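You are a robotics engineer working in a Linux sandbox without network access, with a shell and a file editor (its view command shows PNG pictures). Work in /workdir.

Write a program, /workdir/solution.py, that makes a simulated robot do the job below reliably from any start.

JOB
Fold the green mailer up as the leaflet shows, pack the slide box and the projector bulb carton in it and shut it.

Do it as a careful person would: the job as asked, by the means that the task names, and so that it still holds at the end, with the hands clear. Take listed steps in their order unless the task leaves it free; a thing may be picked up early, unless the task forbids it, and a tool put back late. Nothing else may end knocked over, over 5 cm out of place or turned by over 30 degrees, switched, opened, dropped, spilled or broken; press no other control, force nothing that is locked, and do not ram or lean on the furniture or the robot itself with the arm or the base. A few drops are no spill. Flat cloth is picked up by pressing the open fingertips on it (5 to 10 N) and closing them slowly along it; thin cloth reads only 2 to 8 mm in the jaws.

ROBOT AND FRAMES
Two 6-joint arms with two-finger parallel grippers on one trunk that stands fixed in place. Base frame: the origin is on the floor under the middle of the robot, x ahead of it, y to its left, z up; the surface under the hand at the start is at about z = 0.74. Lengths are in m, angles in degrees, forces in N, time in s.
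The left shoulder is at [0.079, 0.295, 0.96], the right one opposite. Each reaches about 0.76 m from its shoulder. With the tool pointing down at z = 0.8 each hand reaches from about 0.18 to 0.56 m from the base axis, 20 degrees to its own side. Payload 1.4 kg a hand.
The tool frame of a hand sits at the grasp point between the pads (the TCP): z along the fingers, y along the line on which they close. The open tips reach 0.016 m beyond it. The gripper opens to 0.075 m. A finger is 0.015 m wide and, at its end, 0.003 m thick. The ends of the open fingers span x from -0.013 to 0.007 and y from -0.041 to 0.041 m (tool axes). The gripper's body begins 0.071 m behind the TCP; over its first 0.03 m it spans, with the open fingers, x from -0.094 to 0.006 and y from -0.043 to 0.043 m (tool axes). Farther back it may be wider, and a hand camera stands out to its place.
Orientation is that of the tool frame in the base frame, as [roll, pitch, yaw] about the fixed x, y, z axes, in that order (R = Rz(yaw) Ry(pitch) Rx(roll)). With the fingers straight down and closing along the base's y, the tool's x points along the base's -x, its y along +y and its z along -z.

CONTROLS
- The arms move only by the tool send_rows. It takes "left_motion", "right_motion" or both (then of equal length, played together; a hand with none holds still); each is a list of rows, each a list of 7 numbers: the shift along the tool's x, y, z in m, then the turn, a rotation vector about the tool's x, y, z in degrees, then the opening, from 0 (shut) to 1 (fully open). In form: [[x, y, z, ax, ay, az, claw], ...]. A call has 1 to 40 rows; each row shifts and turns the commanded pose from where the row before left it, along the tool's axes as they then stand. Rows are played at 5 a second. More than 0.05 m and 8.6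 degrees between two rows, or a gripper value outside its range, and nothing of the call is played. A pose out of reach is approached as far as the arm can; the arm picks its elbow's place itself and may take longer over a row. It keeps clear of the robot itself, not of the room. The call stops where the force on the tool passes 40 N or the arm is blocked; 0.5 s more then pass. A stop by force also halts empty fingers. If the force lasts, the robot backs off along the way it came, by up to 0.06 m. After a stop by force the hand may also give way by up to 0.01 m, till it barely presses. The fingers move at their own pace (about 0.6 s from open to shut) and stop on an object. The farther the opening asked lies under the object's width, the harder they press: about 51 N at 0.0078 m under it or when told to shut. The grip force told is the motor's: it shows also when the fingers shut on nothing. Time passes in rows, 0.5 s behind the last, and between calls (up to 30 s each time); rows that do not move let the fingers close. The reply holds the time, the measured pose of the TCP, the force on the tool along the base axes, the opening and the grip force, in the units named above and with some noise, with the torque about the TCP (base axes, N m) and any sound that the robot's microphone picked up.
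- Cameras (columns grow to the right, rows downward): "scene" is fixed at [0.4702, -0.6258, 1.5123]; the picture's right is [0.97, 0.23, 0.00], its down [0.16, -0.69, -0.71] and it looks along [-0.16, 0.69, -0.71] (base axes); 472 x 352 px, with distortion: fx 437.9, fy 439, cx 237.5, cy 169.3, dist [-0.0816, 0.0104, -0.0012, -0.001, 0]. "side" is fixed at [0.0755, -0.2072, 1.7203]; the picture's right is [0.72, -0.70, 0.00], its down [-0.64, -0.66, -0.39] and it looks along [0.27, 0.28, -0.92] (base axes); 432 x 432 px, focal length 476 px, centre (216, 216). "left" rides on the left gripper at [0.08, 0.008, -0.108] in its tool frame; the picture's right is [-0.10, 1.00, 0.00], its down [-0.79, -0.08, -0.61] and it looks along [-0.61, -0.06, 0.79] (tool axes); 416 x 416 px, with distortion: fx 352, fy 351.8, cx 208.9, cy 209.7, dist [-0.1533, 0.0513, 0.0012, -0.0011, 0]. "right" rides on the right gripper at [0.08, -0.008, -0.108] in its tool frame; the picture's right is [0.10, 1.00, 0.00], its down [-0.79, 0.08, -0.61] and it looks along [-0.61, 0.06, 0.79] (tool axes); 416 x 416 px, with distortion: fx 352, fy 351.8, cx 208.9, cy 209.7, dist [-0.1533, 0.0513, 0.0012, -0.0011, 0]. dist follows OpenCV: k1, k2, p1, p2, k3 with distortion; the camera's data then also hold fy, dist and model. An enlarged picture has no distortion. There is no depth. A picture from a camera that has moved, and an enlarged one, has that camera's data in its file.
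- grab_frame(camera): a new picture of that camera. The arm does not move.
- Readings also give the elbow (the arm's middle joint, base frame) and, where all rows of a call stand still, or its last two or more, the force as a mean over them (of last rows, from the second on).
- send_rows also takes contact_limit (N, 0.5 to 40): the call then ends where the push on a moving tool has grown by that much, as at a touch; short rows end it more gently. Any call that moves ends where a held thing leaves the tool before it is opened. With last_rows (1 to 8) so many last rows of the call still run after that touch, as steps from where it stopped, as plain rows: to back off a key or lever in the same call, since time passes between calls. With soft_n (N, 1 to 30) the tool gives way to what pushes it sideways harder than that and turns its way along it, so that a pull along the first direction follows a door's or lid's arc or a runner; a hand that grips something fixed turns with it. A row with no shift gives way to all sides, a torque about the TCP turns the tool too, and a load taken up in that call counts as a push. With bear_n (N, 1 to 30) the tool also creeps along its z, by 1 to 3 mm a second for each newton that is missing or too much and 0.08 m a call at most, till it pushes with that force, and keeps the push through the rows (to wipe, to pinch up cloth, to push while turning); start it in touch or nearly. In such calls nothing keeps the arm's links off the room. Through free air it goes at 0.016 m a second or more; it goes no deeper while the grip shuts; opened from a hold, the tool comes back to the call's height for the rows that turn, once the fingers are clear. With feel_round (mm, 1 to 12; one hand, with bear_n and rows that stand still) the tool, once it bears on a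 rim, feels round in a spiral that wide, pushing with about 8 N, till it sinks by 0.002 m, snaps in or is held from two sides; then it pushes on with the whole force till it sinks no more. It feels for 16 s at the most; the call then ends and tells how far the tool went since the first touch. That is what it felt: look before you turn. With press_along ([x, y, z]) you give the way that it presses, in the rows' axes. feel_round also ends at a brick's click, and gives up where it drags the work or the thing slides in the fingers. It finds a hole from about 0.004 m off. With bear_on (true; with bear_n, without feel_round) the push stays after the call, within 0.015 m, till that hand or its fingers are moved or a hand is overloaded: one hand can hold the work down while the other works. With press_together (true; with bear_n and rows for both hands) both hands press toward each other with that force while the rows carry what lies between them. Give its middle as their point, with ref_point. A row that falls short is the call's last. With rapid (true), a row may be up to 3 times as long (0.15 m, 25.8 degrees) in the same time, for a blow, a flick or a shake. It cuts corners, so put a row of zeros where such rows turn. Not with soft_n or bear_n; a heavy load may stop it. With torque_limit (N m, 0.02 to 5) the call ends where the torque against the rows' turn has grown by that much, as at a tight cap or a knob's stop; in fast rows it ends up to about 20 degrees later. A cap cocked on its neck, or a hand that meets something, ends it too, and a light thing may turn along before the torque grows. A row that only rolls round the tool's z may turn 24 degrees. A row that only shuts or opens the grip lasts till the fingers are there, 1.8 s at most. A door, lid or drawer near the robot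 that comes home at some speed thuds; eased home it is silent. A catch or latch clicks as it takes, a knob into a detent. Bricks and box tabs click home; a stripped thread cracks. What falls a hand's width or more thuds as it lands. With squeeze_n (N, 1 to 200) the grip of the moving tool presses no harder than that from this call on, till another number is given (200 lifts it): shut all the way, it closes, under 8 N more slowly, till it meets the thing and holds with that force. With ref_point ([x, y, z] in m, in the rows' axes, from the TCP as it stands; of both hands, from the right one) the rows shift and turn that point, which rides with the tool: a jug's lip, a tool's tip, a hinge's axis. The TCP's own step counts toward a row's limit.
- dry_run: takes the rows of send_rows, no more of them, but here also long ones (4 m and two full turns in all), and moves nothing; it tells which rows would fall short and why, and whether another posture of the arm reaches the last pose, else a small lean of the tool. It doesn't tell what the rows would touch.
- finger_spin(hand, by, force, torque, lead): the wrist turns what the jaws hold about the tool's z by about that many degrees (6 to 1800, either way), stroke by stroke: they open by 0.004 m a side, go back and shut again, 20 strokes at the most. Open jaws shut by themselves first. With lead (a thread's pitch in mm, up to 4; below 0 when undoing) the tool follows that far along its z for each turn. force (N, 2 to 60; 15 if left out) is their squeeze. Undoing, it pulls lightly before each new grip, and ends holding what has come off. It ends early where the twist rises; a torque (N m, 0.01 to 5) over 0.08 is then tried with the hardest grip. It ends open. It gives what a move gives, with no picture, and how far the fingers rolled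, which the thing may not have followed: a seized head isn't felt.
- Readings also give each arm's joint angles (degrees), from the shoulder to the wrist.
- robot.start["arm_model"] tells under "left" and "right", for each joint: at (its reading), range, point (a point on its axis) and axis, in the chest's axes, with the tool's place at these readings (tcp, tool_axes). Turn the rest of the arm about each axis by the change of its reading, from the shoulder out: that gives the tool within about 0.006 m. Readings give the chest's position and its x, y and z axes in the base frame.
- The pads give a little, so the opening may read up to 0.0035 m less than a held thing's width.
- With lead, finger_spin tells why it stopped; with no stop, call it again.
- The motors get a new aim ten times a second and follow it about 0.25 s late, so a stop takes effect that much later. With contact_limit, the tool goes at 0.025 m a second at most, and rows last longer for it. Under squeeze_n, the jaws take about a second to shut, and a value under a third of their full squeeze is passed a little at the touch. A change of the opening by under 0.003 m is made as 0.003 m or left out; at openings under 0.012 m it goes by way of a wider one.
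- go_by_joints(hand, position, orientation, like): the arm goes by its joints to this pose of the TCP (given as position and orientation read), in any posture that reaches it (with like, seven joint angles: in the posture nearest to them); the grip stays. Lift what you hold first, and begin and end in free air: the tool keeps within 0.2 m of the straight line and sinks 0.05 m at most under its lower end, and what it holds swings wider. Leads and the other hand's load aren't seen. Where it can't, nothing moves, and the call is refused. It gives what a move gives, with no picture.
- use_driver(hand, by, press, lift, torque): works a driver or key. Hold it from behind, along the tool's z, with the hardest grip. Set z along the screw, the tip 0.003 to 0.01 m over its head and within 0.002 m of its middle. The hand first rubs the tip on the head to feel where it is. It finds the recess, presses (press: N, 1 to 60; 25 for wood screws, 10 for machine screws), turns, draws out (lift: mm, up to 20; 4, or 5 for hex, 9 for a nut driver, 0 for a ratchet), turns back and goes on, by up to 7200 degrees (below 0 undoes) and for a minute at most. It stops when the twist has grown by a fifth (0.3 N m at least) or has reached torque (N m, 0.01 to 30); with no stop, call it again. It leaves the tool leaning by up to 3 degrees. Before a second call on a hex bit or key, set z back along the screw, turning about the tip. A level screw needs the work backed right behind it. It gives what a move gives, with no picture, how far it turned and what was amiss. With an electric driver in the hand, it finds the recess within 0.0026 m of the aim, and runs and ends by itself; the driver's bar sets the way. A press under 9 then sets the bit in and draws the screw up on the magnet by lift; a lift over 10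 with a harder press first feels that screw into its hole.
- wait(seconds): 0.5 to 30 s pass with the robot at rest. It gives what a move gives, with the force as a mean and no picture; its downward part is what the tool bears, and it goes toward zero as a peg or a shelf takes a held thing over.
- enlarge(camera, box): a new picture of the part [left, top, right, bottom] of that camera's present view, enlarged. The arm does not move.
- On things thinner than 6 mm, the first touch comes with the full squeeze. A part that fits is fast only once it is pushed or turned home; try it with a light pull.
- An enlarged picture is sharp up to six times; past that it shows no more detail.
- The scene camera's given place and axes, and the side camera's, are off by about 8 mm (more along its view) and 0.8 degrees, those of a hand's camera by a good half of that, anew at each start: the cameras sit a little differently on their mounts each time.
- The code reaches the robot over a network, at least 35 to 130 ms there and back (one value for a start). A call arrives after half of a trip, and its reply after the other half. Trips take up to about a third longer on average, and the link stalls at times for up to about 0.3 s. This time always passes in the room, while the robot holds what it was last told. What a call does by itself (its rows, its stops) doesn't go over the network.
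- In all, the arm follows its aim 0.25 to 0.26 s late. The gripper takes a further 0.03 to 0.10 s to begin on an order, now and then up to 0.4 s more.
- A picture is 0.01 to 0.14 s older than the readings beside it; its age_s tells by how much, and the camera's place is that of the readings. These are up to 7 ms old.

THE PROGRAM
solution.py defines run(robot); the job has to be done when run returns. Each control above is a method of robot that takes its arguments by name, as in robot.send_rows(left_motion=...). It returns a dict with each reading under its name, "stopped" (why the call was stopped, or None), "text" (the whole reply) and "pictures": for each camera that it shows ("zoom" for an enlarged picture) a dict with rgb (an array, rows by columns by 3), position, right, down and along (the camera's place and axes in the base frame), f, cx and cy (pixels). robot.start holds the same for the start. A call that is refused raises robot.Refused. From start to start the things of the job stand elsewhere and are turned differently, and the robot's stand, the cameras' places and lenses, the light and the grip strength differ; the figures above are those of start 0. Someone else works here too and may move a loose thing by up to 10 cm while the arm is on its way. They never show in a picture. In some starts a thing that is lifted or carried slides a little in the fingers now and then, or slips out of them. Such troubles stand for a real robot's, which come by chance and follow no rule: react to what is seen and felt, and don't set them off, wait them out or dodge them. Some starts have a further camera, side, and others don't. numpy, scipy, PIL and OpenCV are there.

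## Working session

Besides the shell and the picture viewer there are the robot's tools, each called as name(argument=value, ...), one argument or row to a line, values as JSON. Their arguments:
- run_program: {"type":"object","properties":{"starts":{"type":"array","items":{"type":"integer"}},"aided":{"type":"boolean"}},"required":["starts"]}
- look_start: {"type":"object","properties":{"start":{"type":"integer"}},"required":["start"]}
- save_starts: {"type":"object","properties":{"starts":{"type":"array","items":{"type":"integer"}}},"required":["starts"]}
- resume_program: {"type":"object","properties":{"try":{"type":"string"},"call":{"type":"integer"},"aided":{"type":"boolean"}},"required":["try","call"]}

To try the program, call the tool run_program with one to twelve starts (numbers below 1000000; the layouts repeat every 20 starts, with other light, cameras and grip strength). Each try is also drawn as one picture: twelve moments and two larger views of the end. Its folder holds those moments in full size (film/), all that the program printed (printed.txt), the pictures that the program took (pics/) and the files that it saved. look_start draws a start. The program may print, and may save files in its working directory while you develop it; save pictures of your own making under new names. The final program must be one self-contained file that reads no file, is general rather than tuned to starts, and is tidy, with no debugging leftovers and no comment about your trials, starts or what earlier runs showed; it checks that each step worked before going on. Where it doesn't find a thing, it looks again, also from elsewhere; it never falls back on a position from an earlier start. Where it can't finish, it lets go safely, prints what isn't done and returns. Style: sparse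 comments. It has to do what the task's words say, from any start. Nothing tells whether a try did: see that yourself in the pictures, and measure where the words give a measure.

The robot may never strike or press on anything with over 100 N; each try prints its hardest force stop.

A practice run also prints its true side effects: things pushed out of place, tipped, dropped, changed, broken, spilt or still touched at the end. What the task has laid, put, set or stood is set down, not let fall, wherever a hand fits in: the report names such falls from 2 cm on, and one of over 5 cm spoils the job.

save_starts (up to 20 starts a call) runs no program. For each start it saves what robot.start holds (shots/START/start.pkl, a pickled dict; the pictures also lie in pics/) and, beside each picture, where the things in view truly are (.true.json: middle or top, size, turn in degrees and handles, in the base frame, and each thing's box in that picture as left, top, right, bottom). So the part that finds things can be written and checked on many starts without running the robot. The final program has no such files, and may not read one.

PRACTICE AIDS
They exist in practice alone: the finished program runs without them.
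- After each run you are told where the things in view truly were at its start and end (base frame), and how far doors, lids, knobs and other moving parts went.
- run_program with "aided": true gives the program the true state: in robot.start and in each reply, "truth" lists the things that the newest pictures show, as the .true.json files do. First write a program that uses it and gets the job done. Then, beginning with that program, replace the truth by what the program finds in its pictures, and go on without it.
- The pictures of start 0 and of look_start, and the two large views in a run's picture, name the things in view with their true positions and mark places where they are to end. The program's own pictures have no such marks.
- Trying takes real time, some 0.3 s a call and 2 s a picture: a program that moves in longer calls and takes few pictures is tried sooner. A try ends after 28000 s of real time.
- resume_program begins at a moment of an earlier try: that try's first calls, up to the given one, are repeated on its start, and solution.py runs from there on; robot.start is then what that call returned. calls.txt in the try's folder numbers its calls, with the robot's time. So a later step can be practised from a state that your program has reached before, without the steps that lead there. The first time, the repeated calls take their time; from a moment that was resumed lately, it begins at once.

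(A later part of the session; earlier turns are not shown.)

View /workdir/runs/151_start237/film.png

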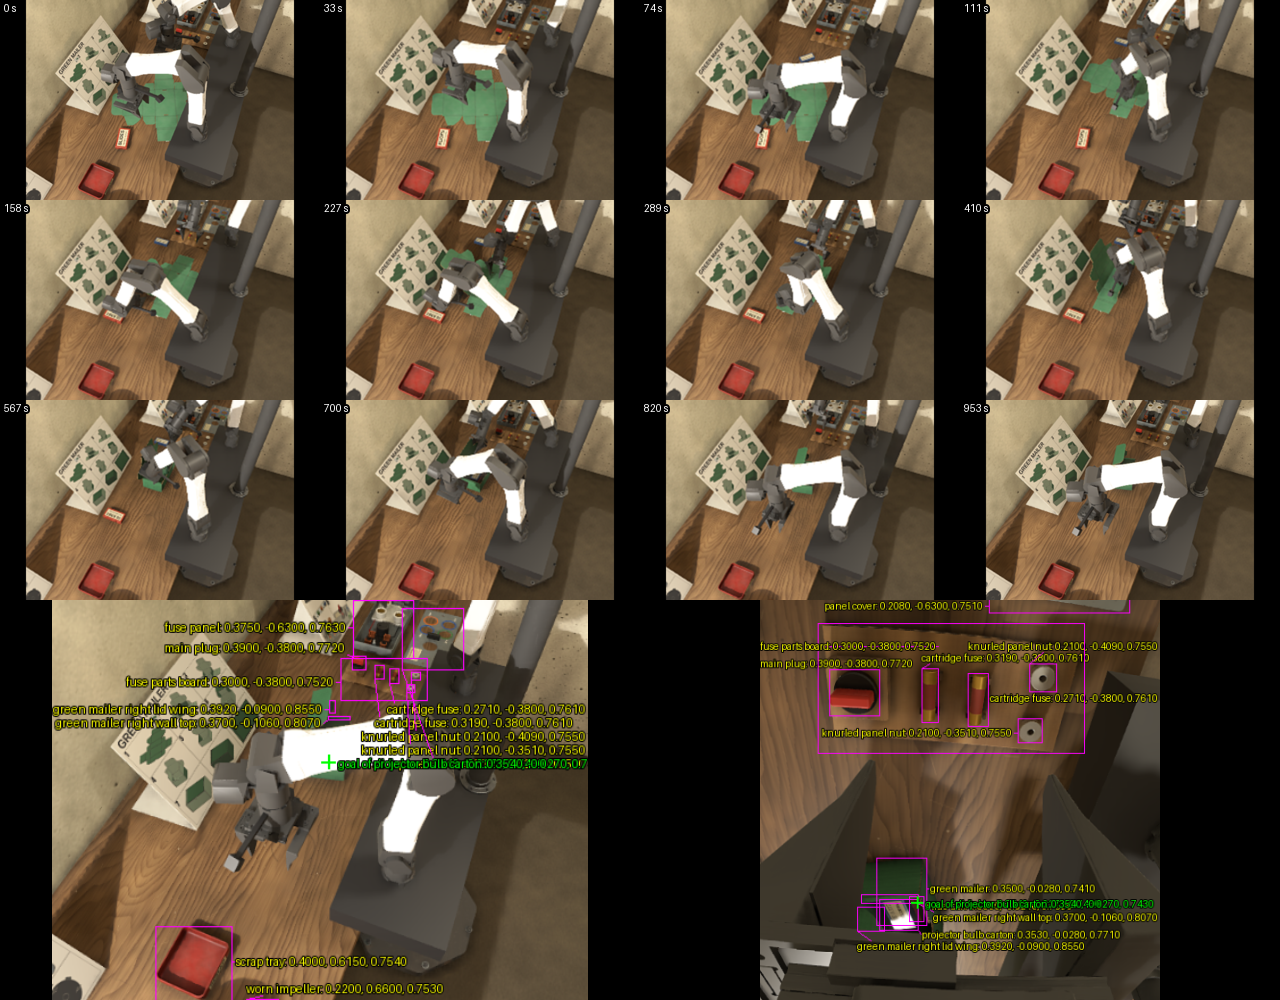

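```bash
cd /workdir; cat src/job.py
```

```text
def pad(gap):
    """The inner corner of the outer finger's tip, as a point of a left hand."""
    return np.array([0, gap / 2, 0.016])


def behind(end, degrees, r, v, off):
    """The point off mm outside the back wall (end 1) or the front wall (end -1), r from its crease."""
    c, s = np.cos(np.radians(degrees)), np.sin(np.radians(degrees))
    return np.array([end * (51.7 + r * c + off * s), v, r * s - off * c])


def fold_force(end, degrees, r, rest=0.0, down=0.0):
    """What it takes to hold a wall there, plus a share of that toward the crease."""
    a = np.radians(degrees)
    force = 4.7 * np.clip(degrees - rest, 0, 0.45 * degrees + 3) / r
    return force * np.array([-end * (np.sin(a) + down * np.cos(a)), 0, np.cos(a) - down * np.sin(a)])


def lid_pose(degrees):
    return panel_poses(np.eye(4), {"back": 89.5, "lid": degrees})["lid"]


def side_creases(side):
    return [f"{side} {part}" for part in ("outer", "top", "inner")]


def slack(goal):
    goal.push = np.zeros(3)
    return goal


TRAY, BOX = station(0.39), station(0.365)
REST = placed((280, 420, 960), lean(0, 0, X))
TOUR = ((15, 90, -120, -40, -20, 240), (0, -20, 110, -60, -20, 260), (15, 40, 110, 60, 80, 330), (45, -20, -10, 20, 60, 320),
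        (45, -40, -100, -40, 80, 240), (65, -10, -80, -60, 40, 320), (65, -10, -90, -20, 40, 310), (55, 0, -40, 40, -20, 330),
        (50, 10, -50, 40, 20, 310), (10, 90, 50, 60, 80, 280), (0, -10, -70, 0, 60, 240), (35, -40, -100, -40, -60, 220))
# The hand's tilt, bearing and roll while a flap of the lid is at 0, 30, 90, 120, 150 and 170 degrees.
TUCK_POSTURES = ((50, 50, 45, 42, 40, 40), (-8, -4, 14, 35, 58, 70), (0, 0, 20, 60, 120, 150))
WING_POSTURES = ((58, 58, 58, 58, 62, 64), (-12, -7, 14, 24, 42, 54), (-5, -15, 0, 0, 0, 0))


class Job:
    def __init__(self, robot):
        self.robot, self.arms = robot, Arms(robot)
        self.eyes = Eyes(robot, self.arms)
        self.frame = self.home = np.eye(4)
        self.angle = dict.fromkeys(CREASES, 0.0)
        self.item, self.loose = {}, []

    def goal(self, side, T, gap=None, push=(0, 0, 0), tip=TIP):
        """A goal given for the left hand in the mailer's frame; the right hand takes its mirror image."""
        flip = np.array([1, 1 if side == "left" else -1, 1])
        return Goal(self.frame @ sided(side, T), gap, self.frame[:3, :3] @ (flip * push), flip * tip)

    def point(self, side, p, R, gap=None, push=(0, 0, 0), tip=TIP):
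        return self.goal(side, placed(p, R, tip), gap, push, tip)

    def where(self, side, tip=TIP):
        """Where a point of the hand is, in mm and as a left hand would have it."""
        return 1000 * at(sided(side, inv(self.frame) @ self.arms[side].true()), tip)

    def move(self, side, *goals, **options):
        self.arms.go({side: list(goals)}, **options)

    def press(self, side, force=18):
        """Bears down where the hand is, as hard as its soft wrist allows."""
        a = self.arms[side]
        give = np.degrees(np.abs(a.torques(a.aim_q, np.r_[Z, np.cross(a.aim[:3, :3] @ TIP, Z)])[1] / STIFF)).max()
        self.move(side, Goal(push=-Z * min(force, 10 / give)))

    def hold(self, side, u, v, R, gap=0.06, force=18):
        self.unload(side)
        self.move(side, self.point(side, (u, v, 45), R, gap), self.point(side, (u, v, 14), R), step=0.025)
        self.move(side, self.point(side, (u, v, 2), R), step=0.004)
        self.press(side, force)

    def pinch(self, side, force):
        self.move(side, Goal(gap=0), rest=6, squeeze_n=force)
        log('pinched', side)
        if self.arms[side].opening < 0.0008:
            raise Trouble("the fingers have missed the card")

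    def against(self, side, goals, **options):
        """Moves one hand while the other, which holds the mailer, takes up its push."""
        holder, braces = self.arms[other(side)], []
        for g in goals:
            level = g.push * [1, 1, 0]
            braces.append(Goal(push=holder.push[2] * Z - 0.7 * level, twist=-0.7 * np.cross(at(g.T, g.tip) - at(holder.aim, TIP), level)[2]))
        self.arms.go({side: goals, holder.side: braces}, **options)

    def rise(self, side, height=0.05):
        a = self.arms[side]
        self.move(side, Goal(a.aim, push=np.zeros(3)), Goal(pose(Z * height) @ a.aim))

    def holds(self, side):
        return self.arms[side].push.any()

    def unload(self, side, height=0.035):
        if self.holds(side):
            self.rise(side, height)

    def withdraw(self):
        """Sets down what the hands carry, lets go of what they hold or push, and takes them back the way they came."""
        for s, a in self.arms.arm.items():
            if a.taken is not None:
                with suppress(Trouble):
                    self.travel(s, pose(0.012 * Z) @ a.taken, height=0.84)
                    self.put(s, a.taken)
            here = np.argmin([np.linalg.norm(misfit(T, a.true()) * np.repeat((1, 0.002), 3)) for T in a.trail])
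            with suppress(Trouble):
                self.move(s, *[Goal(T, push=0 * Z) for T in a.trail[here::-1]])
            with suppress(Trouble):
                self.move(s, Goal(gap=a.opening + 0.008, push=0 * Z), rest=3, squeeze_n=200)
                self.move(s, Goal(a.aim @ pose(-0.06 * Z)), step=0.015)
            with suppress(Trouble):
                self.retire(s)

    @contextmanager
    def attempt(self, doubt={}):
        """If the step inside goes wrong, the hands are drawn back and the mailer is looked at anew."""
        try:
            yield
        except Trouble as trouble:
            print(f"Drawing back, as {trouble}.")
            self.withdraw()
            self.locate(doubt)

    def insist(self, step, least, tries=4):
        """Repeats a step till the creases in least are seen to stay folded that far."""
        for attempt in range(tries + 1):
            short = [c for c in least if self.angle[c] < least[c]]
            if not short:
                return
            if attempt == tries:
                raise Trouble(f"the crease '{short[0]}' does not stay folded")
            with self.attempt(dict.fromkeys(least, (0, 120))):
                step(attempt)

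    def slide(self, target):
        """One stroke of two fingertips that slide the mailer toward the target. They creep ahead of it on the way."""
        flanks = mm((0, 135, 0), (0, -135, 0))
        share = min(1, 0.125 / np.linalg.norm(at(target, flanks) - at(self.frame, flanks), axis=1).max())
        goal, beyond = (blend(self.frame, target, share * gain) for gain in (1, 1.33))
        strokes = {}
        for s, sign in zip(SIDES, (1, -1)):
            for spot in mm((-15, 135, 1), (20, 125, 1), (35, 110, 1), (70, 102, 1)) * (1, sign, 1):
                spot = spot - (at(inv(goal) @ beyond, spot) - spot) / 2
                strokes[s] = at(self.frame, spot), at(beyond, spot)
                if min(p[0] for p in strokes[s]) > 0.235:
                    break

        def both(end, up=0.0, down=0.0, pull=0.0):
            return {s: Goal(pose(p[end] + up * Z) @ sided(s, placed((0, 0, 0), lean(15, 0, X))), 0, pull * unit(p[1] - p[0]) - down * Z) for s, p in strokes.items()}

        for s, g in both(0, 0.02).items():
            self.travel(s, g.T, 0, 0.8)
        self.arms.go(both(0, 0.002), step=0.005)
        self.arms.go(both(0, 0, 7))
        with suppress(Trouble):
            self.arms.go({s: [g, both(1, 0, 7, 3)[s]] for s, g in both(0, 0, 7, 3).items()}, step=0.012, rest=1)
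            for _ in range(3):
                lag = {s: (strokes[s][1] - at(self.arms[s].true(), TIP)) * [1, 1, 0] for s in SIDES}
                log('lag ' + ' '.join(f3(lag[s][:2]) + f3(self.arms[s].force, 1) for s in SIDES))
                if max(map(np.linalg.norm, lag.values())) < 0.005:
                    break
                self.arms.go({s: Goal(pose(np.clip(0.8 * lag[s], -0.012, 0.012)) @ self.arms[s].aim) for s in SIDES}, step=0.006, rest=1)
        self.arms.go({s: Goal(pose((at(a.true(), TIP) - at(a.aim, TIP)) * [1, 1, 0]) @ a.aim, push=-4 * Z) for s, a in self.arms.arm.items()})
        self.arms.go({s: [Goal(push=0 * Z), Goal(pose(0.035 * Z) @ a.aim)] for s, a in self.arms.arm.items()})
        self.frame = goal
        self.see()

    def lies(self, target, leeway=1.0):
        return np.abs(misfit(target, self.frame)[[0, 1, 5]] / (0.008, 0.01, 2.5)).max() < leeway

    def drag(self, target, leeway=1.0):
        """Slides the mailer to the target, unless it is there within the leeway."""
        for attempt in range(8):
            if self.lies(target, max(1, attempt / 3) if attempt else leeway):
                return
            with self.attempt():
                self.slide(target)
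        raise Trouble("the mailer does not slide into place")

    def pry(self, side, u, v, inward, degrees, margin=4):
        """Lifts a flat flap. One fingertip stands beyond its crease, the other pad grips its edge, and the hand rocks over."""
        way = -1 if inward @ X > 0.5 else 1
        axis, upright = np.cross(Z, inward), axes(-Z, -way * inward)
        R, toe = rot(axis, -3) @ upright, pad(way * FULL)
        start = np.array([u, v, -1.5]) - margin * inward
        foot = start + 75 * inward + 3 * Z
        self.move(side, self.point(side, start + 40 * Z, R, FULL, tip=toe), self.point(side, start + 10 * Z, R, tip=toe))

        def rocked(a):
            return self.point(side, foot, rot(axis, a) @ upright, 0.045, -21 * Z, pad(-way * (FULL - margin / 1000)))

        with suppress(Trouble):
            planted = self.point(side, start + 55 * inward + 2.5 * Z, R, push=-24 * Z, tip=pad(-way * 0.035))
            self.move(side, self.point(side, start, R, tip=toe), planted, step=0.004)
            self.move(side, Goal(gap=0.045), rocked(1), turn=0.5, squeeze_n=8)
            log('pry1', side)
            self.move(side, rocked(4), rocked(degrees), turn=7, rest=8, squeeze_n=14)
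            log('pry2', side)
        a = self.arms[side]
        self.move(side, Goal(gap=a.opening + 0.005, push=0 * Z), Goal(pose(0.03 * Z) @ a.aim), squeeze_n=200)

    def reaches(self, side, *poses):
        return all(self.arms[side].solve(pose(Z * lift) @ T)[1] > 4 for T in poses for lift in (0, 0.05))

    def grasp(self, side, places, steep=False):
        return next((G for G in grasps(steep) if self.reaches(side, *(T @ G for T in places))), None)

    def travel(self, side, T, gap=None, height=0.86):
        """Goes up, across and down to T."""
        self.unload(side)
        a = self.arms[side]
        self.move(side, *[Goal(P, gap) for P in (*a.raised(a.aim, height), *a.raised(T, height), T)])

    def spot_item(self, name, near):
        """Takes a close look whether the item is about there, and notes its pose if so."""
        views = self.eyes.look(at(near, ring(name, 0)), 0.5, 26)
        score, T = match_label(views, name, near)
        log_item(views, name, near, T, score)
        if score > 0.55:
            self.item[name] = T
        return score > 0.55

    def make_way(self, side):
        self.move(side, self.point(side, (-30, 230, 130), lean(15, 10)))

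    def viewpoints(self, sides):
        """Yields once as the hands are, and then from each of a few other places."""
        yield
        for y in (260, 400, 120):
            for side in sides:
                self.retire(other(side))
                self.travel(side, sided(side, placed((280, y, 970), lean(0, 18))), 0)
                self.arms.wait(0.5)
                yield

    def find(self, name):
        """Looks for an item where it was, and then all over the table."""
        if name in self.item and self.spot_item(name, self.item[name]):
            return
        order = 1 if name == "slide box" else -1
        for _ in self.viewpoints(SIDES[::order]):
            for half in TABLE_HALVES[::order]:
                if any(self.spot_item(name, T) for T in candidates(self.eyes.look(half, 0.15), name)[:3]):
                    return
        raise Trouble(f"the {name} is not found")

    def pick(self, name, plan):
        """Takes an item up. The plan gives the hand, the grasp and the place to go to for the pose that the item has."""
        width = SIZE[name][1]
        for _ in range(6):
            side, G, place = plan(self.item[name])
            was = self.item[name]
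            self.travel(side, pose(0.045 * Z) @ was @ G, min(FULL, width + 0.024))
            over = self.arms[side].aim
            self.find(name)
            moved = misfit(was, self.item[name])
            if np.linalg.norm(moved[:2]) > 0.012 or abs(moved[5]) > 10 or not np.allclose(self.arms[side].aim, over):
                continue
            T = self.item[name] @ G
            self.move(side, Goal(pose(0.03 * Z) @ T), Goal(T), step=0.01)
            self.move(side, Goal(gap=0), rest=7, squeeze_n=20)
            log('picked', side)
            if abs(self.arms[side].opening - width) < 0.005:
                self.arms[side].taken = T
                return side, G, place
            self.move(side, Goal(gap=FULL), Goal(pose(0.08 * Z) @ T), rest=1, squeeze_n=200)
            self.find(name)
        raise Trouble(f"the {name} cannot be picked up")

    def put(self, side, T):
        a = self.arms[side]
        self.move(side, Goal(T, push=-2 * Z), step=0.004, rest=2)
        log('put', side)
        a.taken = None
        self.move(side, Goal(gap=a.opening + 0.006, push=0 * Z), rest=3, squeeze_n=200)

    def parking(self, name, T, needed, wanted):
        """A hand, a grasp and a place for the item at T: off the ground that is needed, and if it can be off that wanted later."""
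        side = "left" if T[1, 3] > 0 else "right"
        others = [footprint(n, P, 0.02) for n, P in self.item.items() if n != name]
        for ground in (Ground(needed + wanted + others), Ground(needed + others)):
            for place in spots(side):
                if ground.around(footprint(name, place)) > 0.014:
                    for spot in (place, place @ pose(R=rot(Z, 180))):
                        G = self.grasp(side, [T, spot])
                        if G is not None:
                            return side, G, spot
        raise Trouble(f"there is no place for the {name}")

    def clear(self, name, needed, wanted=()):
        """Takes an item off the ground that is needed; if no more ground is wanted, to where it is easy to take."""
        for _ in range(4):
            T = self.item[name]
            handy = wanted or self.grasp("left" if T[1, 3] > 0 else "right", [T], steep=True) is not None
            if handy and Ground(needed).around(footprint(name, T)) > 0.008:
                return True
            with self.attempt():
                side, G, spot = self.pick(name, lambda T: self.parking(name, T, needed, list(wanted)))
                self.travel(side, pose(0.012 * Z) @ spot @ G, height=0.775)
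                self.put(side, spot @ G)
                self.move(side, Goal(pose(0.07 * Z) @ spot @ G))
                self.item[name] = spot
< truncated lines 309-696 >
....go({sweeper: inside((-10, -68, 9), 41), side: self.presser(side, 68, (-3.5, -14), 77)}, rest=2)
        log('pressed', side)
        self.move(sweeper, inside((-13, -55, 25), 40), inside((-18, -10, 80), 35), step=0.012)
        log('out', sweeper)
        self.move(sweeper, inside((-18, 50, 110), 25), inside((-20, 150, 120), 25))
        self.rise(side, 0.05)
        self.move(side, self.point(side, (-20, 150, 120), lean(25, 20)))
        self.angle.update({f"{side} front ear": 90, f"{side} back ear": 90, **dict(zip(side_creases(side), (90, 86, 93)))})
        far_ears = [f"{sweeper} {wall} ear" for wall in ("back", "front") if self.angle[sweeper + " outer"] < 80]
        self.locate({side + " outer": (40, 92), **dict.fromkeys(far_ears, (30, 110))})

    def side_wall(self, side):
        """Rolls a side wall. It is done when its tab has clicked and it stands with the hands off."""
        outer, top, inner = side_creases(side)
        self.turn_ears(side)
        for attempt in range(4):
            with self.attempt({outer: (0, 92)}):
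                if self.angle[outer] < 80:
                    if attempt:
                        self.watch(side)
                        self.angle[inner] = 5
                        self.see({outer: (0, 80), top: (0, 120)})
                    self.arms.clicks = 0
                    self.bring(other(side), 1.5)
                    if self.angle["back"] < 78:
                        self.prop_back(side)
                    self.raise_flap(side)
                self.sweep_in(side)
                self.latch(side)
            if self.angle[outer] >= 80 and self.arms.clicks:
                return
        if self.angle[outer] < 80:
            raise Trouble(f"the {side} wall does not stay rolled")
        print(f"The {side} wall stands, but its tab was not heard to click.")

    def left_wall(self):
        self.side_wall("left")

    def right_wall(self):
        self.side_wall("right")
        self.angle.update(front=89.5, back=90)
        self.loose = []

    def in_box(self, name, floor):
        """Whether the item is seen lying in the box, if need be from above."""
        place = self.frame @ pose(mm(4, 0, 0) + floor * Z, rot(Z, 90))
        found = self.spot_item(name, place)
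        for side in SIDES:
            if not found:
                beside, above = (self.point(side, (-40, v, 135), lean(0, 0, X), FULL) for v in (215, 90))
                self.move(side, beside, above, rest=2)
                found = self.spot_item(name, place)
                self.move(side, beside)
        return found

    def lay_in(self, name, floor):
        """Sets an item down in the box, with the hand tipped back a little to stay off the lid."""
        def spot(yaw, u=7, v=0, z=0):
            return self.frame @ pose(mm(u, v, z + 3) + floor * Z, rot(Y, -5) @ rot(Z, yaw))

        def plan(T):
            side = "left" if T[1, 3] > self.frame[1, 3] else "right"
            self.make_way(other(side))
            for G in grasps(True) + grasps():
                for yaw in (90, -90):
                    if self.reaches(side, T @ G, spot(yaw) @ G):
                        return side, G, yaw
            raise Trouble(f"the {name} is out of reach")

        def through(*places, step):
            self.move(side, *[Goal(spot(yaw, *p) @ G) for p in places], step=step)

        side, G, yaw = self.pick(name, plan)
        sign, over, low = (1 if side == "left" else -1), 80 - 1000 * floor, 22 - 1000 * floor
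        beside = spot(yaw, -45, sign * 245, low)
        unturned = pose(beside[:3, 3], self.item[name][:3, :3])
        self.travel(side, (unturned if self.reaches(side, unturned @ G) else beside) @ G, height=0.772)
        through((-45, sign * 235, low), step=0.025)
        self.see()
        through((-35, sign * 190, low + 5), (-30, sign * 160, over), (-30, sign * 30, over), (-12, 0, over), (-10, 0, over - 25), step=0.025)
        through((5, 0, 10), step=0.012)
        self.put(side, spot(yaw) @ G)
        through((5, 0, 15), step=0.005)
        through((-10, 0, over - 20), (-25, 0, over + 10), (-30, sign * 200, over + 20), step=0.02)
        self.see()

    def stow(self, name, floor):
        for attempt in range(6):
            with self.attempt():
                self.shift(SIDES[attempt % 2], 3.5)
                if attempt and self.in_box(name, floor):
                    return
                if attempt:
                    self.find(name)
                if attempt == 5 or Ground([rectangle(self.frame, mm(-55, -85), mm(55, 85))]).around(footprint(name, self.item[name])) == 0:
                    break
                self.lay_in(name, floor)
        raise Trouble(f"the {name} does not lie in the box")

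    def pack(self):
        self.stow("slide box", HALF)
        self.stow("bulb carton", HALF + SIZE["slide box"][2])

    def bring(self, side, leeway=1.0):
        """Takes the box by its front wall, slides it to its place and keeps hold of it."""
        a = self.arms[side]
        if not self.holds(side):
            self.make_way(other(side))
            self.pinch_front(side)
        for attempt in range(4):
            if self.lies(BOX, leeway + attempt / 2):
                return
            self.move(side, Goal(push=unit(BOX[:3, 3] - self.frame[:3, 3]) - Z), Goal(BOX @ inv(self.frame) @ a.true()), step=0.012, turn=3, rest=2)
            self.press(side, 8)
            self.frame, a.trail = BOX, [a.aim]
            self.see()
        raise Trouble("the box does not slide into place")

    def let_go(self, side, back=0.07, tilt=12):
        if self.holds(side):
            a = self.arms[side]
            self.move(side, Goal(gap=0.02, push=0 * Z), rest=2, squeeze_n=200)
            T = about(at(a.aim, TIP), self.frame[:3, 1], -tilt) @ a.aim
            self.move(side, Goal(T), Goal(T @ pose(-back * Z)))

    def shift(self, side, leeway=1.0):
        """Sees to it that the box is in its place, and that this hand is off it."""
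        if not self.lies(BOX, leeway):
            self.bring(side)
        self.let_go(side)

    def pinch_lid(self, side):
        R = aimed(55, 0, -90)
        self.move(side, self.point(side, (-10, 190, 170), aimed(40, 10, -45), 0.03), *[self.point(side, (53, 48, 125) - d * R[:, 2], R) for d in (100, 0)])
        self.pinch(side, 50)
        self.press(side, 5)
        self.see()

    def overfold(self, side, name, spot, table, asked, force, give=0.0):
        """Bends a flap of the lid far over with a fingertip at that spot of the blank, so that it springs back to about square.
        The lid may give by so many degrees meanwhile."""
        def finger(a, shift=(0, 0, 0), give=0.0):
            T = panel_poses(np.eye(4), {"back": 89.5, "lid": np.interp(a, (0, 25, 70, 110), (0, give, give, 0)), name: a})[name]
            R = aimed(*(np.interp(a, (0, 30, 90, 120, 150, 170), k) for k in table))
            return self.point(side, 1000 * at(T, mm(*spot, -5)) + shift, R, 0, np.interp(a, (-10, 10), (0, force)) * T[:3, 2])

        self.move(side, finger(-15, (-50, 150, 30)), finger(-15, (0, 100, 20)), finger(-15))
        for part in np.array_split(np.linspace(-10, asked, asked // 9), 4):
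            self.against(side, [finger(a, give=give) for a in part])
            log(f'over {part[-1]:.0f}', side)
        self.arms.wait(2)
        self.against(side, [slack(finger(a)) for a in np.linspace(asked, 0.4 * asked, 11)[1:]] + [slack(finger(0.37 * asked, (-10, 110, 30)))])

    def look_at_wing(self, side):
        """From above and in line with it, as from the side a wing is green on green."""
        R = rot(Z, 30) @ lean(0, 14)
        way = [self.point(side, (-30, 175, 170), aimed(30, 15)), self.point(side, (-38, 125, 200), R)]
        self.move(side, *way, self.point(side, (-35, 92, 200), R), rest=2)
        self.angle[f"{side} wing"] = 97
        self.see({f"{side} wing": (0, 130), "lid": (-15, 25)})
        self.move(side, *way[::-1])

    def tuck(self, attempt):
        if not self.holds("right"):
            self.shift("right", 1.5)
            self.pinch_lid("right")
        self.overfold("left", "tuck", (216.5 + 46, 5), TUCK_POSTURES, 102 + 4 * attempt, 4.4, 5)
        self.see({"tuck": (0, 130)})

    def left_wing(self, attempt):
        if not self.holds("right"):
            self.pinch_lid("right")
        self.overfold("left", "left wing", (116.7 + 50, 72 + 38), WING_POSTURES, 175, 2.8)
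        self.look_at_wing("left")

    def right_wing(self, attempt):
        self.bring("left")
        self.overfold("right", "left wing", (116.7 + 50, 72 + 38), WING_POSTURES, 175, 2.8, 10 if self.angle["right wing"] < 20 else 3)
        self.look_at_wing("right")

    def lid_flaps(self):
        self.insist(self.tuck, {"tuck": 45})
        self.insist(self.left_wing, {"left wing": 88})
        self.let_go("right", 0.1, 0)
        self.insist(self.right_wing, {"right wing": 88}, 5)
        with self.attempt():
            self.shift("left")

    def fork(self, lid, bend, force=4.8, off=0.0, up=0.0, r=33, on_lid=None):
        """A goal for two fingertips that grip the lid and the tuck across their crease, the one r from it on the tuck.
        They bear down; but with on_lid, each pushes square to its panel, the second one with that force."""
        P = panel_poses(np.eye(4), {"back": 89.5, "lid": lid, "tuck": bend})
        along, _, normal = P["lid"][:3, :3].T
        q = 1000 * at(P["tuck"], mm(216.5 + r, 8, -1.5))
        R = rot(Y, min(26 - lid - 0.53 * (bend - 116), 25 - 0.4 * lid)) @ lean(38, 0, X)
        push = force * (0.1 * X - Z) if on_lid is None else force * P["tuck"][:3, 2] + on_lid * normal
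        gap = min(FULL, (off + 1.5 + (q - 1000 * at(P["lid"], mm(216.5, 0, 0))) @ normal) / -(R[:, 1] @ normal) / 1000)
        return self.point("left", q + up * along, R, gap, push, pad(-gap) + mm(5, 0, 0))

    def fork_over(self, lid, r):
        R = lean(38, 0, X)
        self.move("left", self.point("left", (-80, 70, 180), R), self.point("left", (-60, 40, 222), R), *[self.fork(lid, 60, 0, 8, up, r) for up in (38, 10)])

    def lay_lid(self):
        """The fingertips keep the tuck bent in, and turn with the lid till the tuck is behind the front wall."""
        first, bend = self.angle["lid"], 118
        self.fork_over(first, 37)
        self.move("left", self.fork(first, 82, 2.5, 8, r=35), self.fork(first + 2, 104, 4.8, 6), self.fork(first + 5, 110, 5, 3), step=0.005, rest=2)
        log('engaged', "left")
        for lid in np.linspace(first + 8, 45, 3):
            for _ in range(3):
                self.move("left", self.fork(lid, bend), step=0.006, turn=3, rest=3)
                log(f'lid {lid:.0f} {bend:.0f}', "left")
                self.angle["tuck"] = 116
                self.see({"lid": (-10, 70), "tuck": (68, 124)})
                if self.angle["tuck"] + np.clip(self.angle["lid"] - 46, 0, 6) > 111 or bend > 135:
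                    break
                bend += 7
            if self.angle["tuck"] < 100:
                raise Trouble("the tuck has slipped from the fingers")
        self.move("left", *[self.fork(lid, bend) for lid in (52, 58, 65)], step=0.006, turn=3, rest=2)

    def lay_slack_lid(self):
        """A lid that has sprung back half way is too weak to bear down on. Its tuck is pushed in against a finger behind the box."""
        first = self.angle["lid"]
        backing = [self.point("right", p, aimed(65, -4), 0, (0, 0, 0)) for p in ((72, 160, 70), (70, 0, 38), (60, 0, 38))]
        self.move("right", *backing, step=0.02)
        self.fork_over(first, 44)
        for sag, most, bend, force, r in ((2, 60, 62, 0.5, 44), (13, 62, 72, 2.2, 44), (20, 64, 86, 3.5, 43), (17, 60, 97, 4.3, 42), (9, 52, 106, 5, 39), (2, 46, 114, 5.5, 35)):
            self.against("left", [self.fork(min(first + sag, most), bend, force, 8, r=r, on_lid=0)], step=0.005, turn=3)
            log(f'push {min(first + sag, most):.0f} {bend}', "left")
        for lid in (46, 52, 58, 65):
            self.against("left", [self.fork(lid, 118, 5.5, on_lid=0.06 * (lid - first + 22))], step=0.005, turn=3)
            log(f'lower {lid}', "left")
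        self.against("left", [self.fork(65, 118)], rest=2)
        self.move("right", *backing[::-1], step=0.02)
        self.watch("right")

    def shut(self):
        """Lays the lid over, unless the tuck is behind the front wall already, and presses it home with one fingertip."""
        def thumb(a, force, gap=FULL, up=0):
            return self.point("left", 1000 * at(lid_pose(a), (*spot, -HALF)) + up * Z, lean(12, 0, X), gap, -force * Z, pad(gap))

        if self.angle["lid"] > 64 or self.angle["lid"] > 55 and self.angle["tuck"] > 90:
            spot = mm(171, 8)
            self.travel("left", thumb(self.angle["lid"], 0, up=15).T, FULL, 0.88)
        else:
            (self.lay_slack_lid if self.angle["lid"] > 20 else self.lay_lid)()
            log('laid', "left")
            self.angle["tuck"] = 106
            self.see({"lid": (40, 92), "tuck": (58, 106)})
            if self.angle["lid"] + self.angle["tuck"] < 163:
                raise Trouble("the tuck may have missed the box")
            spot = at(inv(lid_pose(self.angle["lid"])), self.where("left", pad(self.arms["left"].opening)) / 1000)[:2]
            self.move("left", thumb(self.angle["lid"], 6, self.arms["left"].opening), thumb(self.angle["lid"] + 2, 6), step=0.006, turn=4, rest=2)
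        self.see({"lid": (40, 92)})
        self.move("left", thumb(84, 6), thumb(91, 10), step=0.006, rest=2)
        self.angle["tuck"] = 90
        log('lid', "left")
        self.move("left", thumb(90, 0), step=0.001)
        self.rise("left", 0.06)

    def close(self):
        """Only a lid with its tuck inside stays down when the hand has left it."""
        self.watch("right")
        for _ in range(4):
            with self.attempt({"lid": (0, 92)}):
                self.shut()
            self.watch(*SIDES)
            self.arms.wait(3)
            self.locate({"lid": (0, 92), "tuck": (40, 106)})
            if self.angle["lid"] > 86:
                return self.retire(*SIDES)
        raise Trouble("the lid does not stay shut")


STEPS = (("find the blank", Job.survey), ("make room", Job.square), ("lift the back wall", Job.raise_back), ("fold the back wall", Job.back_wall),
         ("fold the front wall", Job.front_wall), ("turn the ears in", Job.ears), ("roll the left wall", Job.left_wall),
         ("roll the right wall", Job.right_wall), ("pack the slide box and the bulb carton", Job.pack),
         ("fold the tuck and the wings", Job.lid_flaps), ("shut the lid", Job.close))


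def run(robot):
    job = Job(robot)
    for k, (what, step) in enumerate(STEPS):
        try:
            step(job)
        except Exception as trouble:
            print(f"Stopped, as {trouble}. Not done: {'; '.join(left for left, _ in STEPS[k:])}.")
            with suppress(Exception):
                job.withdraw()
            return
        print(f"Done: {what}.")
```

```bash
cd /workdir; ls runs/151_start237/pics/*.png | tail -110 | xargs -n1 basename | tr '\n' ' '; echo; tail -135 runs/151_start237/calls.txt | cut -c1-130; cat mont.py
```

```text
494_zoom.png 495_left.png 496_zoom.png 499_zoom.png 500_left.png 501_zoom.png 504_zoom.png 505_left.png 506_zoom.png 509_zoom.png 510_left.png 511_zoom.png 516_right.png 517_zoom.png 525_right.png 526_left.png 527_zoom.png 528_zoom.png 531_right.png 532_zoom.png 537_left.png 538_zoom.png 545_right.png 546_left.png 547_zoom.png 548_zoom.png 553_right.png 554_left.png 555_zoom.png 563_right.png 564_left.png 565_zoom.png 575_zoom.png 576_right.png 577_left.png 578_zoom.png 586_right.png 587_left.png 588_zoom.png 597_right.png 598_left.png 603_zoom.png 604_right.png 605_left.png 606_zoom.png 613_zoom.png 614_right.png 615_left.png 616_zoom.png 618_zoom.png 619_right.png 620_left.png 621_zoom.png 623_zoom.png 624_right.png 625_left.png 626_zoom.png 638_zoom.png 641_right.png 642_left.png 643_zoom.png 647_zoom.png 648_right.png 649_left.png 650_zoom.png 652_zoom.png 653_right.png 654_left.png 655_zoom.png 657_zoom.png 658_right.png 659_left.png 660_zoom.png 669_zoom.png 673_right.png 674_left.png 675_zoom.png 679_zoom.png 680_right.png 681_left.png 682_zoom.png 684_zoom.png 685_right.png 686_left.png 687_zoom.png 689_zoom.png 690_right.png 691_left.png 692_zoom.png 701_zoom.png 704_right.png 705_left.png 706_zoom.png 711_zoom.png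 712_right.png 713_left.png 714_zoom.png 716_zoom.png 717_right.png 718_left.png 719_zoom.png 721_zoom.png 722_right.png 723_left.png 724_zoom.png 733_right.png 734_zoom.png 737_right.png 738_left.png 739_zoom.png 
559 791.5 s send_rows
560 794.6 s send_rows
561 796.2 s send_rows
562 796.3 s enlarge
563 796.3 s grab_frame
564 796.4 s grab_frame
565 796.5 s enlarge
566 799.3 s send_rows
567 799.4 s enlarge
568 799.4 s grab_frame
569 799.5 s grab_frame
570 799.6 s enlarge
571 802.5 s send_rows
572 802.5 s enlarge
573 802.6 s grab_frame
574 802.7 s grab_frame
575 802.7 s enlarge
576 808.1 s send_rows
577 809.9 s send_rows
578 811.1 s send_rows
579 812.1 s wait
580 813.7 s send_rows
581 816.7 s send_rows
582 817.4 s send_rows
583 818.8 s send_rows
584 820.2 s send_rows
585 822.1 s send_rows
586 822.2 s enlarge
587 825.0 s send_rows
588 828.5 s wait
589 828.6 s grab_frame
590 828.6 s grab_frame
591 828.7 s enlarge
592 832.9 s send_rows
593 835.9 s send_rows
594 837.6 s send_rows
595 837.7 s enlarge
596 837.8 s grab_frame
597 837.8 s grab_frame
598 837.9 s enlarge
599 840.4 s send_rows
600 840.5 s enlarge
601 840.6 s grab_frame
602 840.6 s grab_frame
603 840.7 s enlarge
604 843.2 s send_rows
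605 843.3 s enlarge
606 843.4 s grab_frame
607 843.5 s grab_frame
608 843.5 s enlarge
609 848.3 s send_rows
610 849.6 s send_rows
611 851.0 s send_rows
612 853.7 s send_rows
613 854.5 s send_rows
614 855.8 s send_rows
615 857.2 s send_rows
616 859.2 s send_rows
617 859.2 s enlarge
618 862.2 s send_rows
619 865.8 s wait
620 865.8 s grab_frame
621 865.9 s grab_frame
622 866.0 s enlarge
623 870.1 s send_rows
624 873.1 s send_rows
625 874.8 s send_rows
626 874.9 s enlarge
627 875.0 s grab_frame
628 875.0 s grab_frame
629 875.1 s enlarge
630 877.9 s send_rows
631 878.0 s enlarge
632 878.0 s grab_frame
633 878.1 s grab_frame
634 878.2 s enlarge
635 880.8 s send_rows
636 880.9 s enlarge
637 880.9 s grab_frame
638 881.0 s grab_frame
639 881.1 s enlarge
640 885.9 s send_rows
641 887.5 s send_rows
642 888.9 s send_rows
643 891.6 s send_rows
644 892.4 s send_rows
645 893.7 s send_rows
646 895.1 s send_rows
647 897.0 s send_rows
648 897.1 s enlarge
649 900.2 s send_rows
650 903.7 s wait
651 903.8 s grab_frame
652 903.9 s grab_frame
653 903.9 s enlarge
654 908.1 s send_rows
655 911.1 s send_rows
656 912.9 s send_rows
657 912.9 s enlarge
658 913.0 s grab_frame
659 913.1 s grab_frame
660 913.1 s enlarge
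661 915.7 s send_rows
662 915.7 s enlarge
663 915.8 s grab_frame
664 915.9 s grab_frame
665 916.0 s enlarge
666 918.6 s send_rows
667 918.7 s enlarge
668 918.7 s grab_frame
669 918.8 s grab_frame
670 918.9 s enlarge
671 923.6 s send_rows
672 925.0 s send_rows
673 926.4 s send_rows
674 929.1 s send_rows
675 929.9 s send_rows
676 931.2 s send_rows
677 932.6 s send_rows
678 934.5 s send_rows
679 934.6 s grab_frame
680 934.7 s enlarge
681 937.8 s send_rows
682 941.4 s wait
683 941.4 s grab_frame
684 941.5 s grab_frame
685 941.6 s enlarge
686 943.3 s send_rows
687 944.7 s send_rows
688 946.0 s send_rows
689 948.0 s send_rows
690 948.8 s send_rows
691 950.1 s send_rows
692 951.5 s send_rows
693 953.5 s send_rows
import sys,cv2,numpy as np
def mont(files,out,cols=3,size=None,label=True):
    ims=[cv2.imread(f) if isinstance(f,str) else f for f in files]
    if size:
        ims=[cv2.resize(i,None,fx=size/max(i.shape[:2]),fy=size/max(i.shape[:2]),interpolation=cv2.INTER_CUBIC if size>max(i.shape[:2]) else cv2.INTER_AREA) for i in ims]
    h=max(i.shape[0] for i in ims);w=max(i.shape[1] for i in ims)
    rows=(len(ims)+cols-1)//cols
    M=np.zeros((rows*h,cols*w,3),np.uint8)
    for k,i in enumerate(ims):
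        r,c=divmod(k,cols);M[r*h:r*h+i.shape[0],c*w:c*w+i.shape[1]]=i
        if label and isinstance(files[k],str): cv2.putText(M,files[k].split('/')[-1][:-4],(c*w+3,r*h+13),0,.45,(0,255,255),1)
    cv2.imwrite(out,M)
if __name__=='__main__':
    mont(sys.argv[4:],sys.argv[1],int(sys.argv[2]),int(sys.argv[3]) or None)
```

```bash
cd /workdir; P=runs/151_start237/pics; python3 mont.py /tmp/a.png 4 416 $P/{597_right,598_left,603_zoom,604_right,605_left,606_zoom,613_zoom,614_right,615_left,616_zoom,618_zoom,619_right,620_left,621_zoom,623_zoom,624_right}.png; python3 mont.py /tmp/b.png 4 416 $P/{625_left,626_zoom,638_zoom,641_right,642_left,643_zoom,647_zoom,648_right,649_left,650_zoom,652_zoom,653_right,654_left,657_zoom,658_right,659_left}.png
```

```text
(no output)
```

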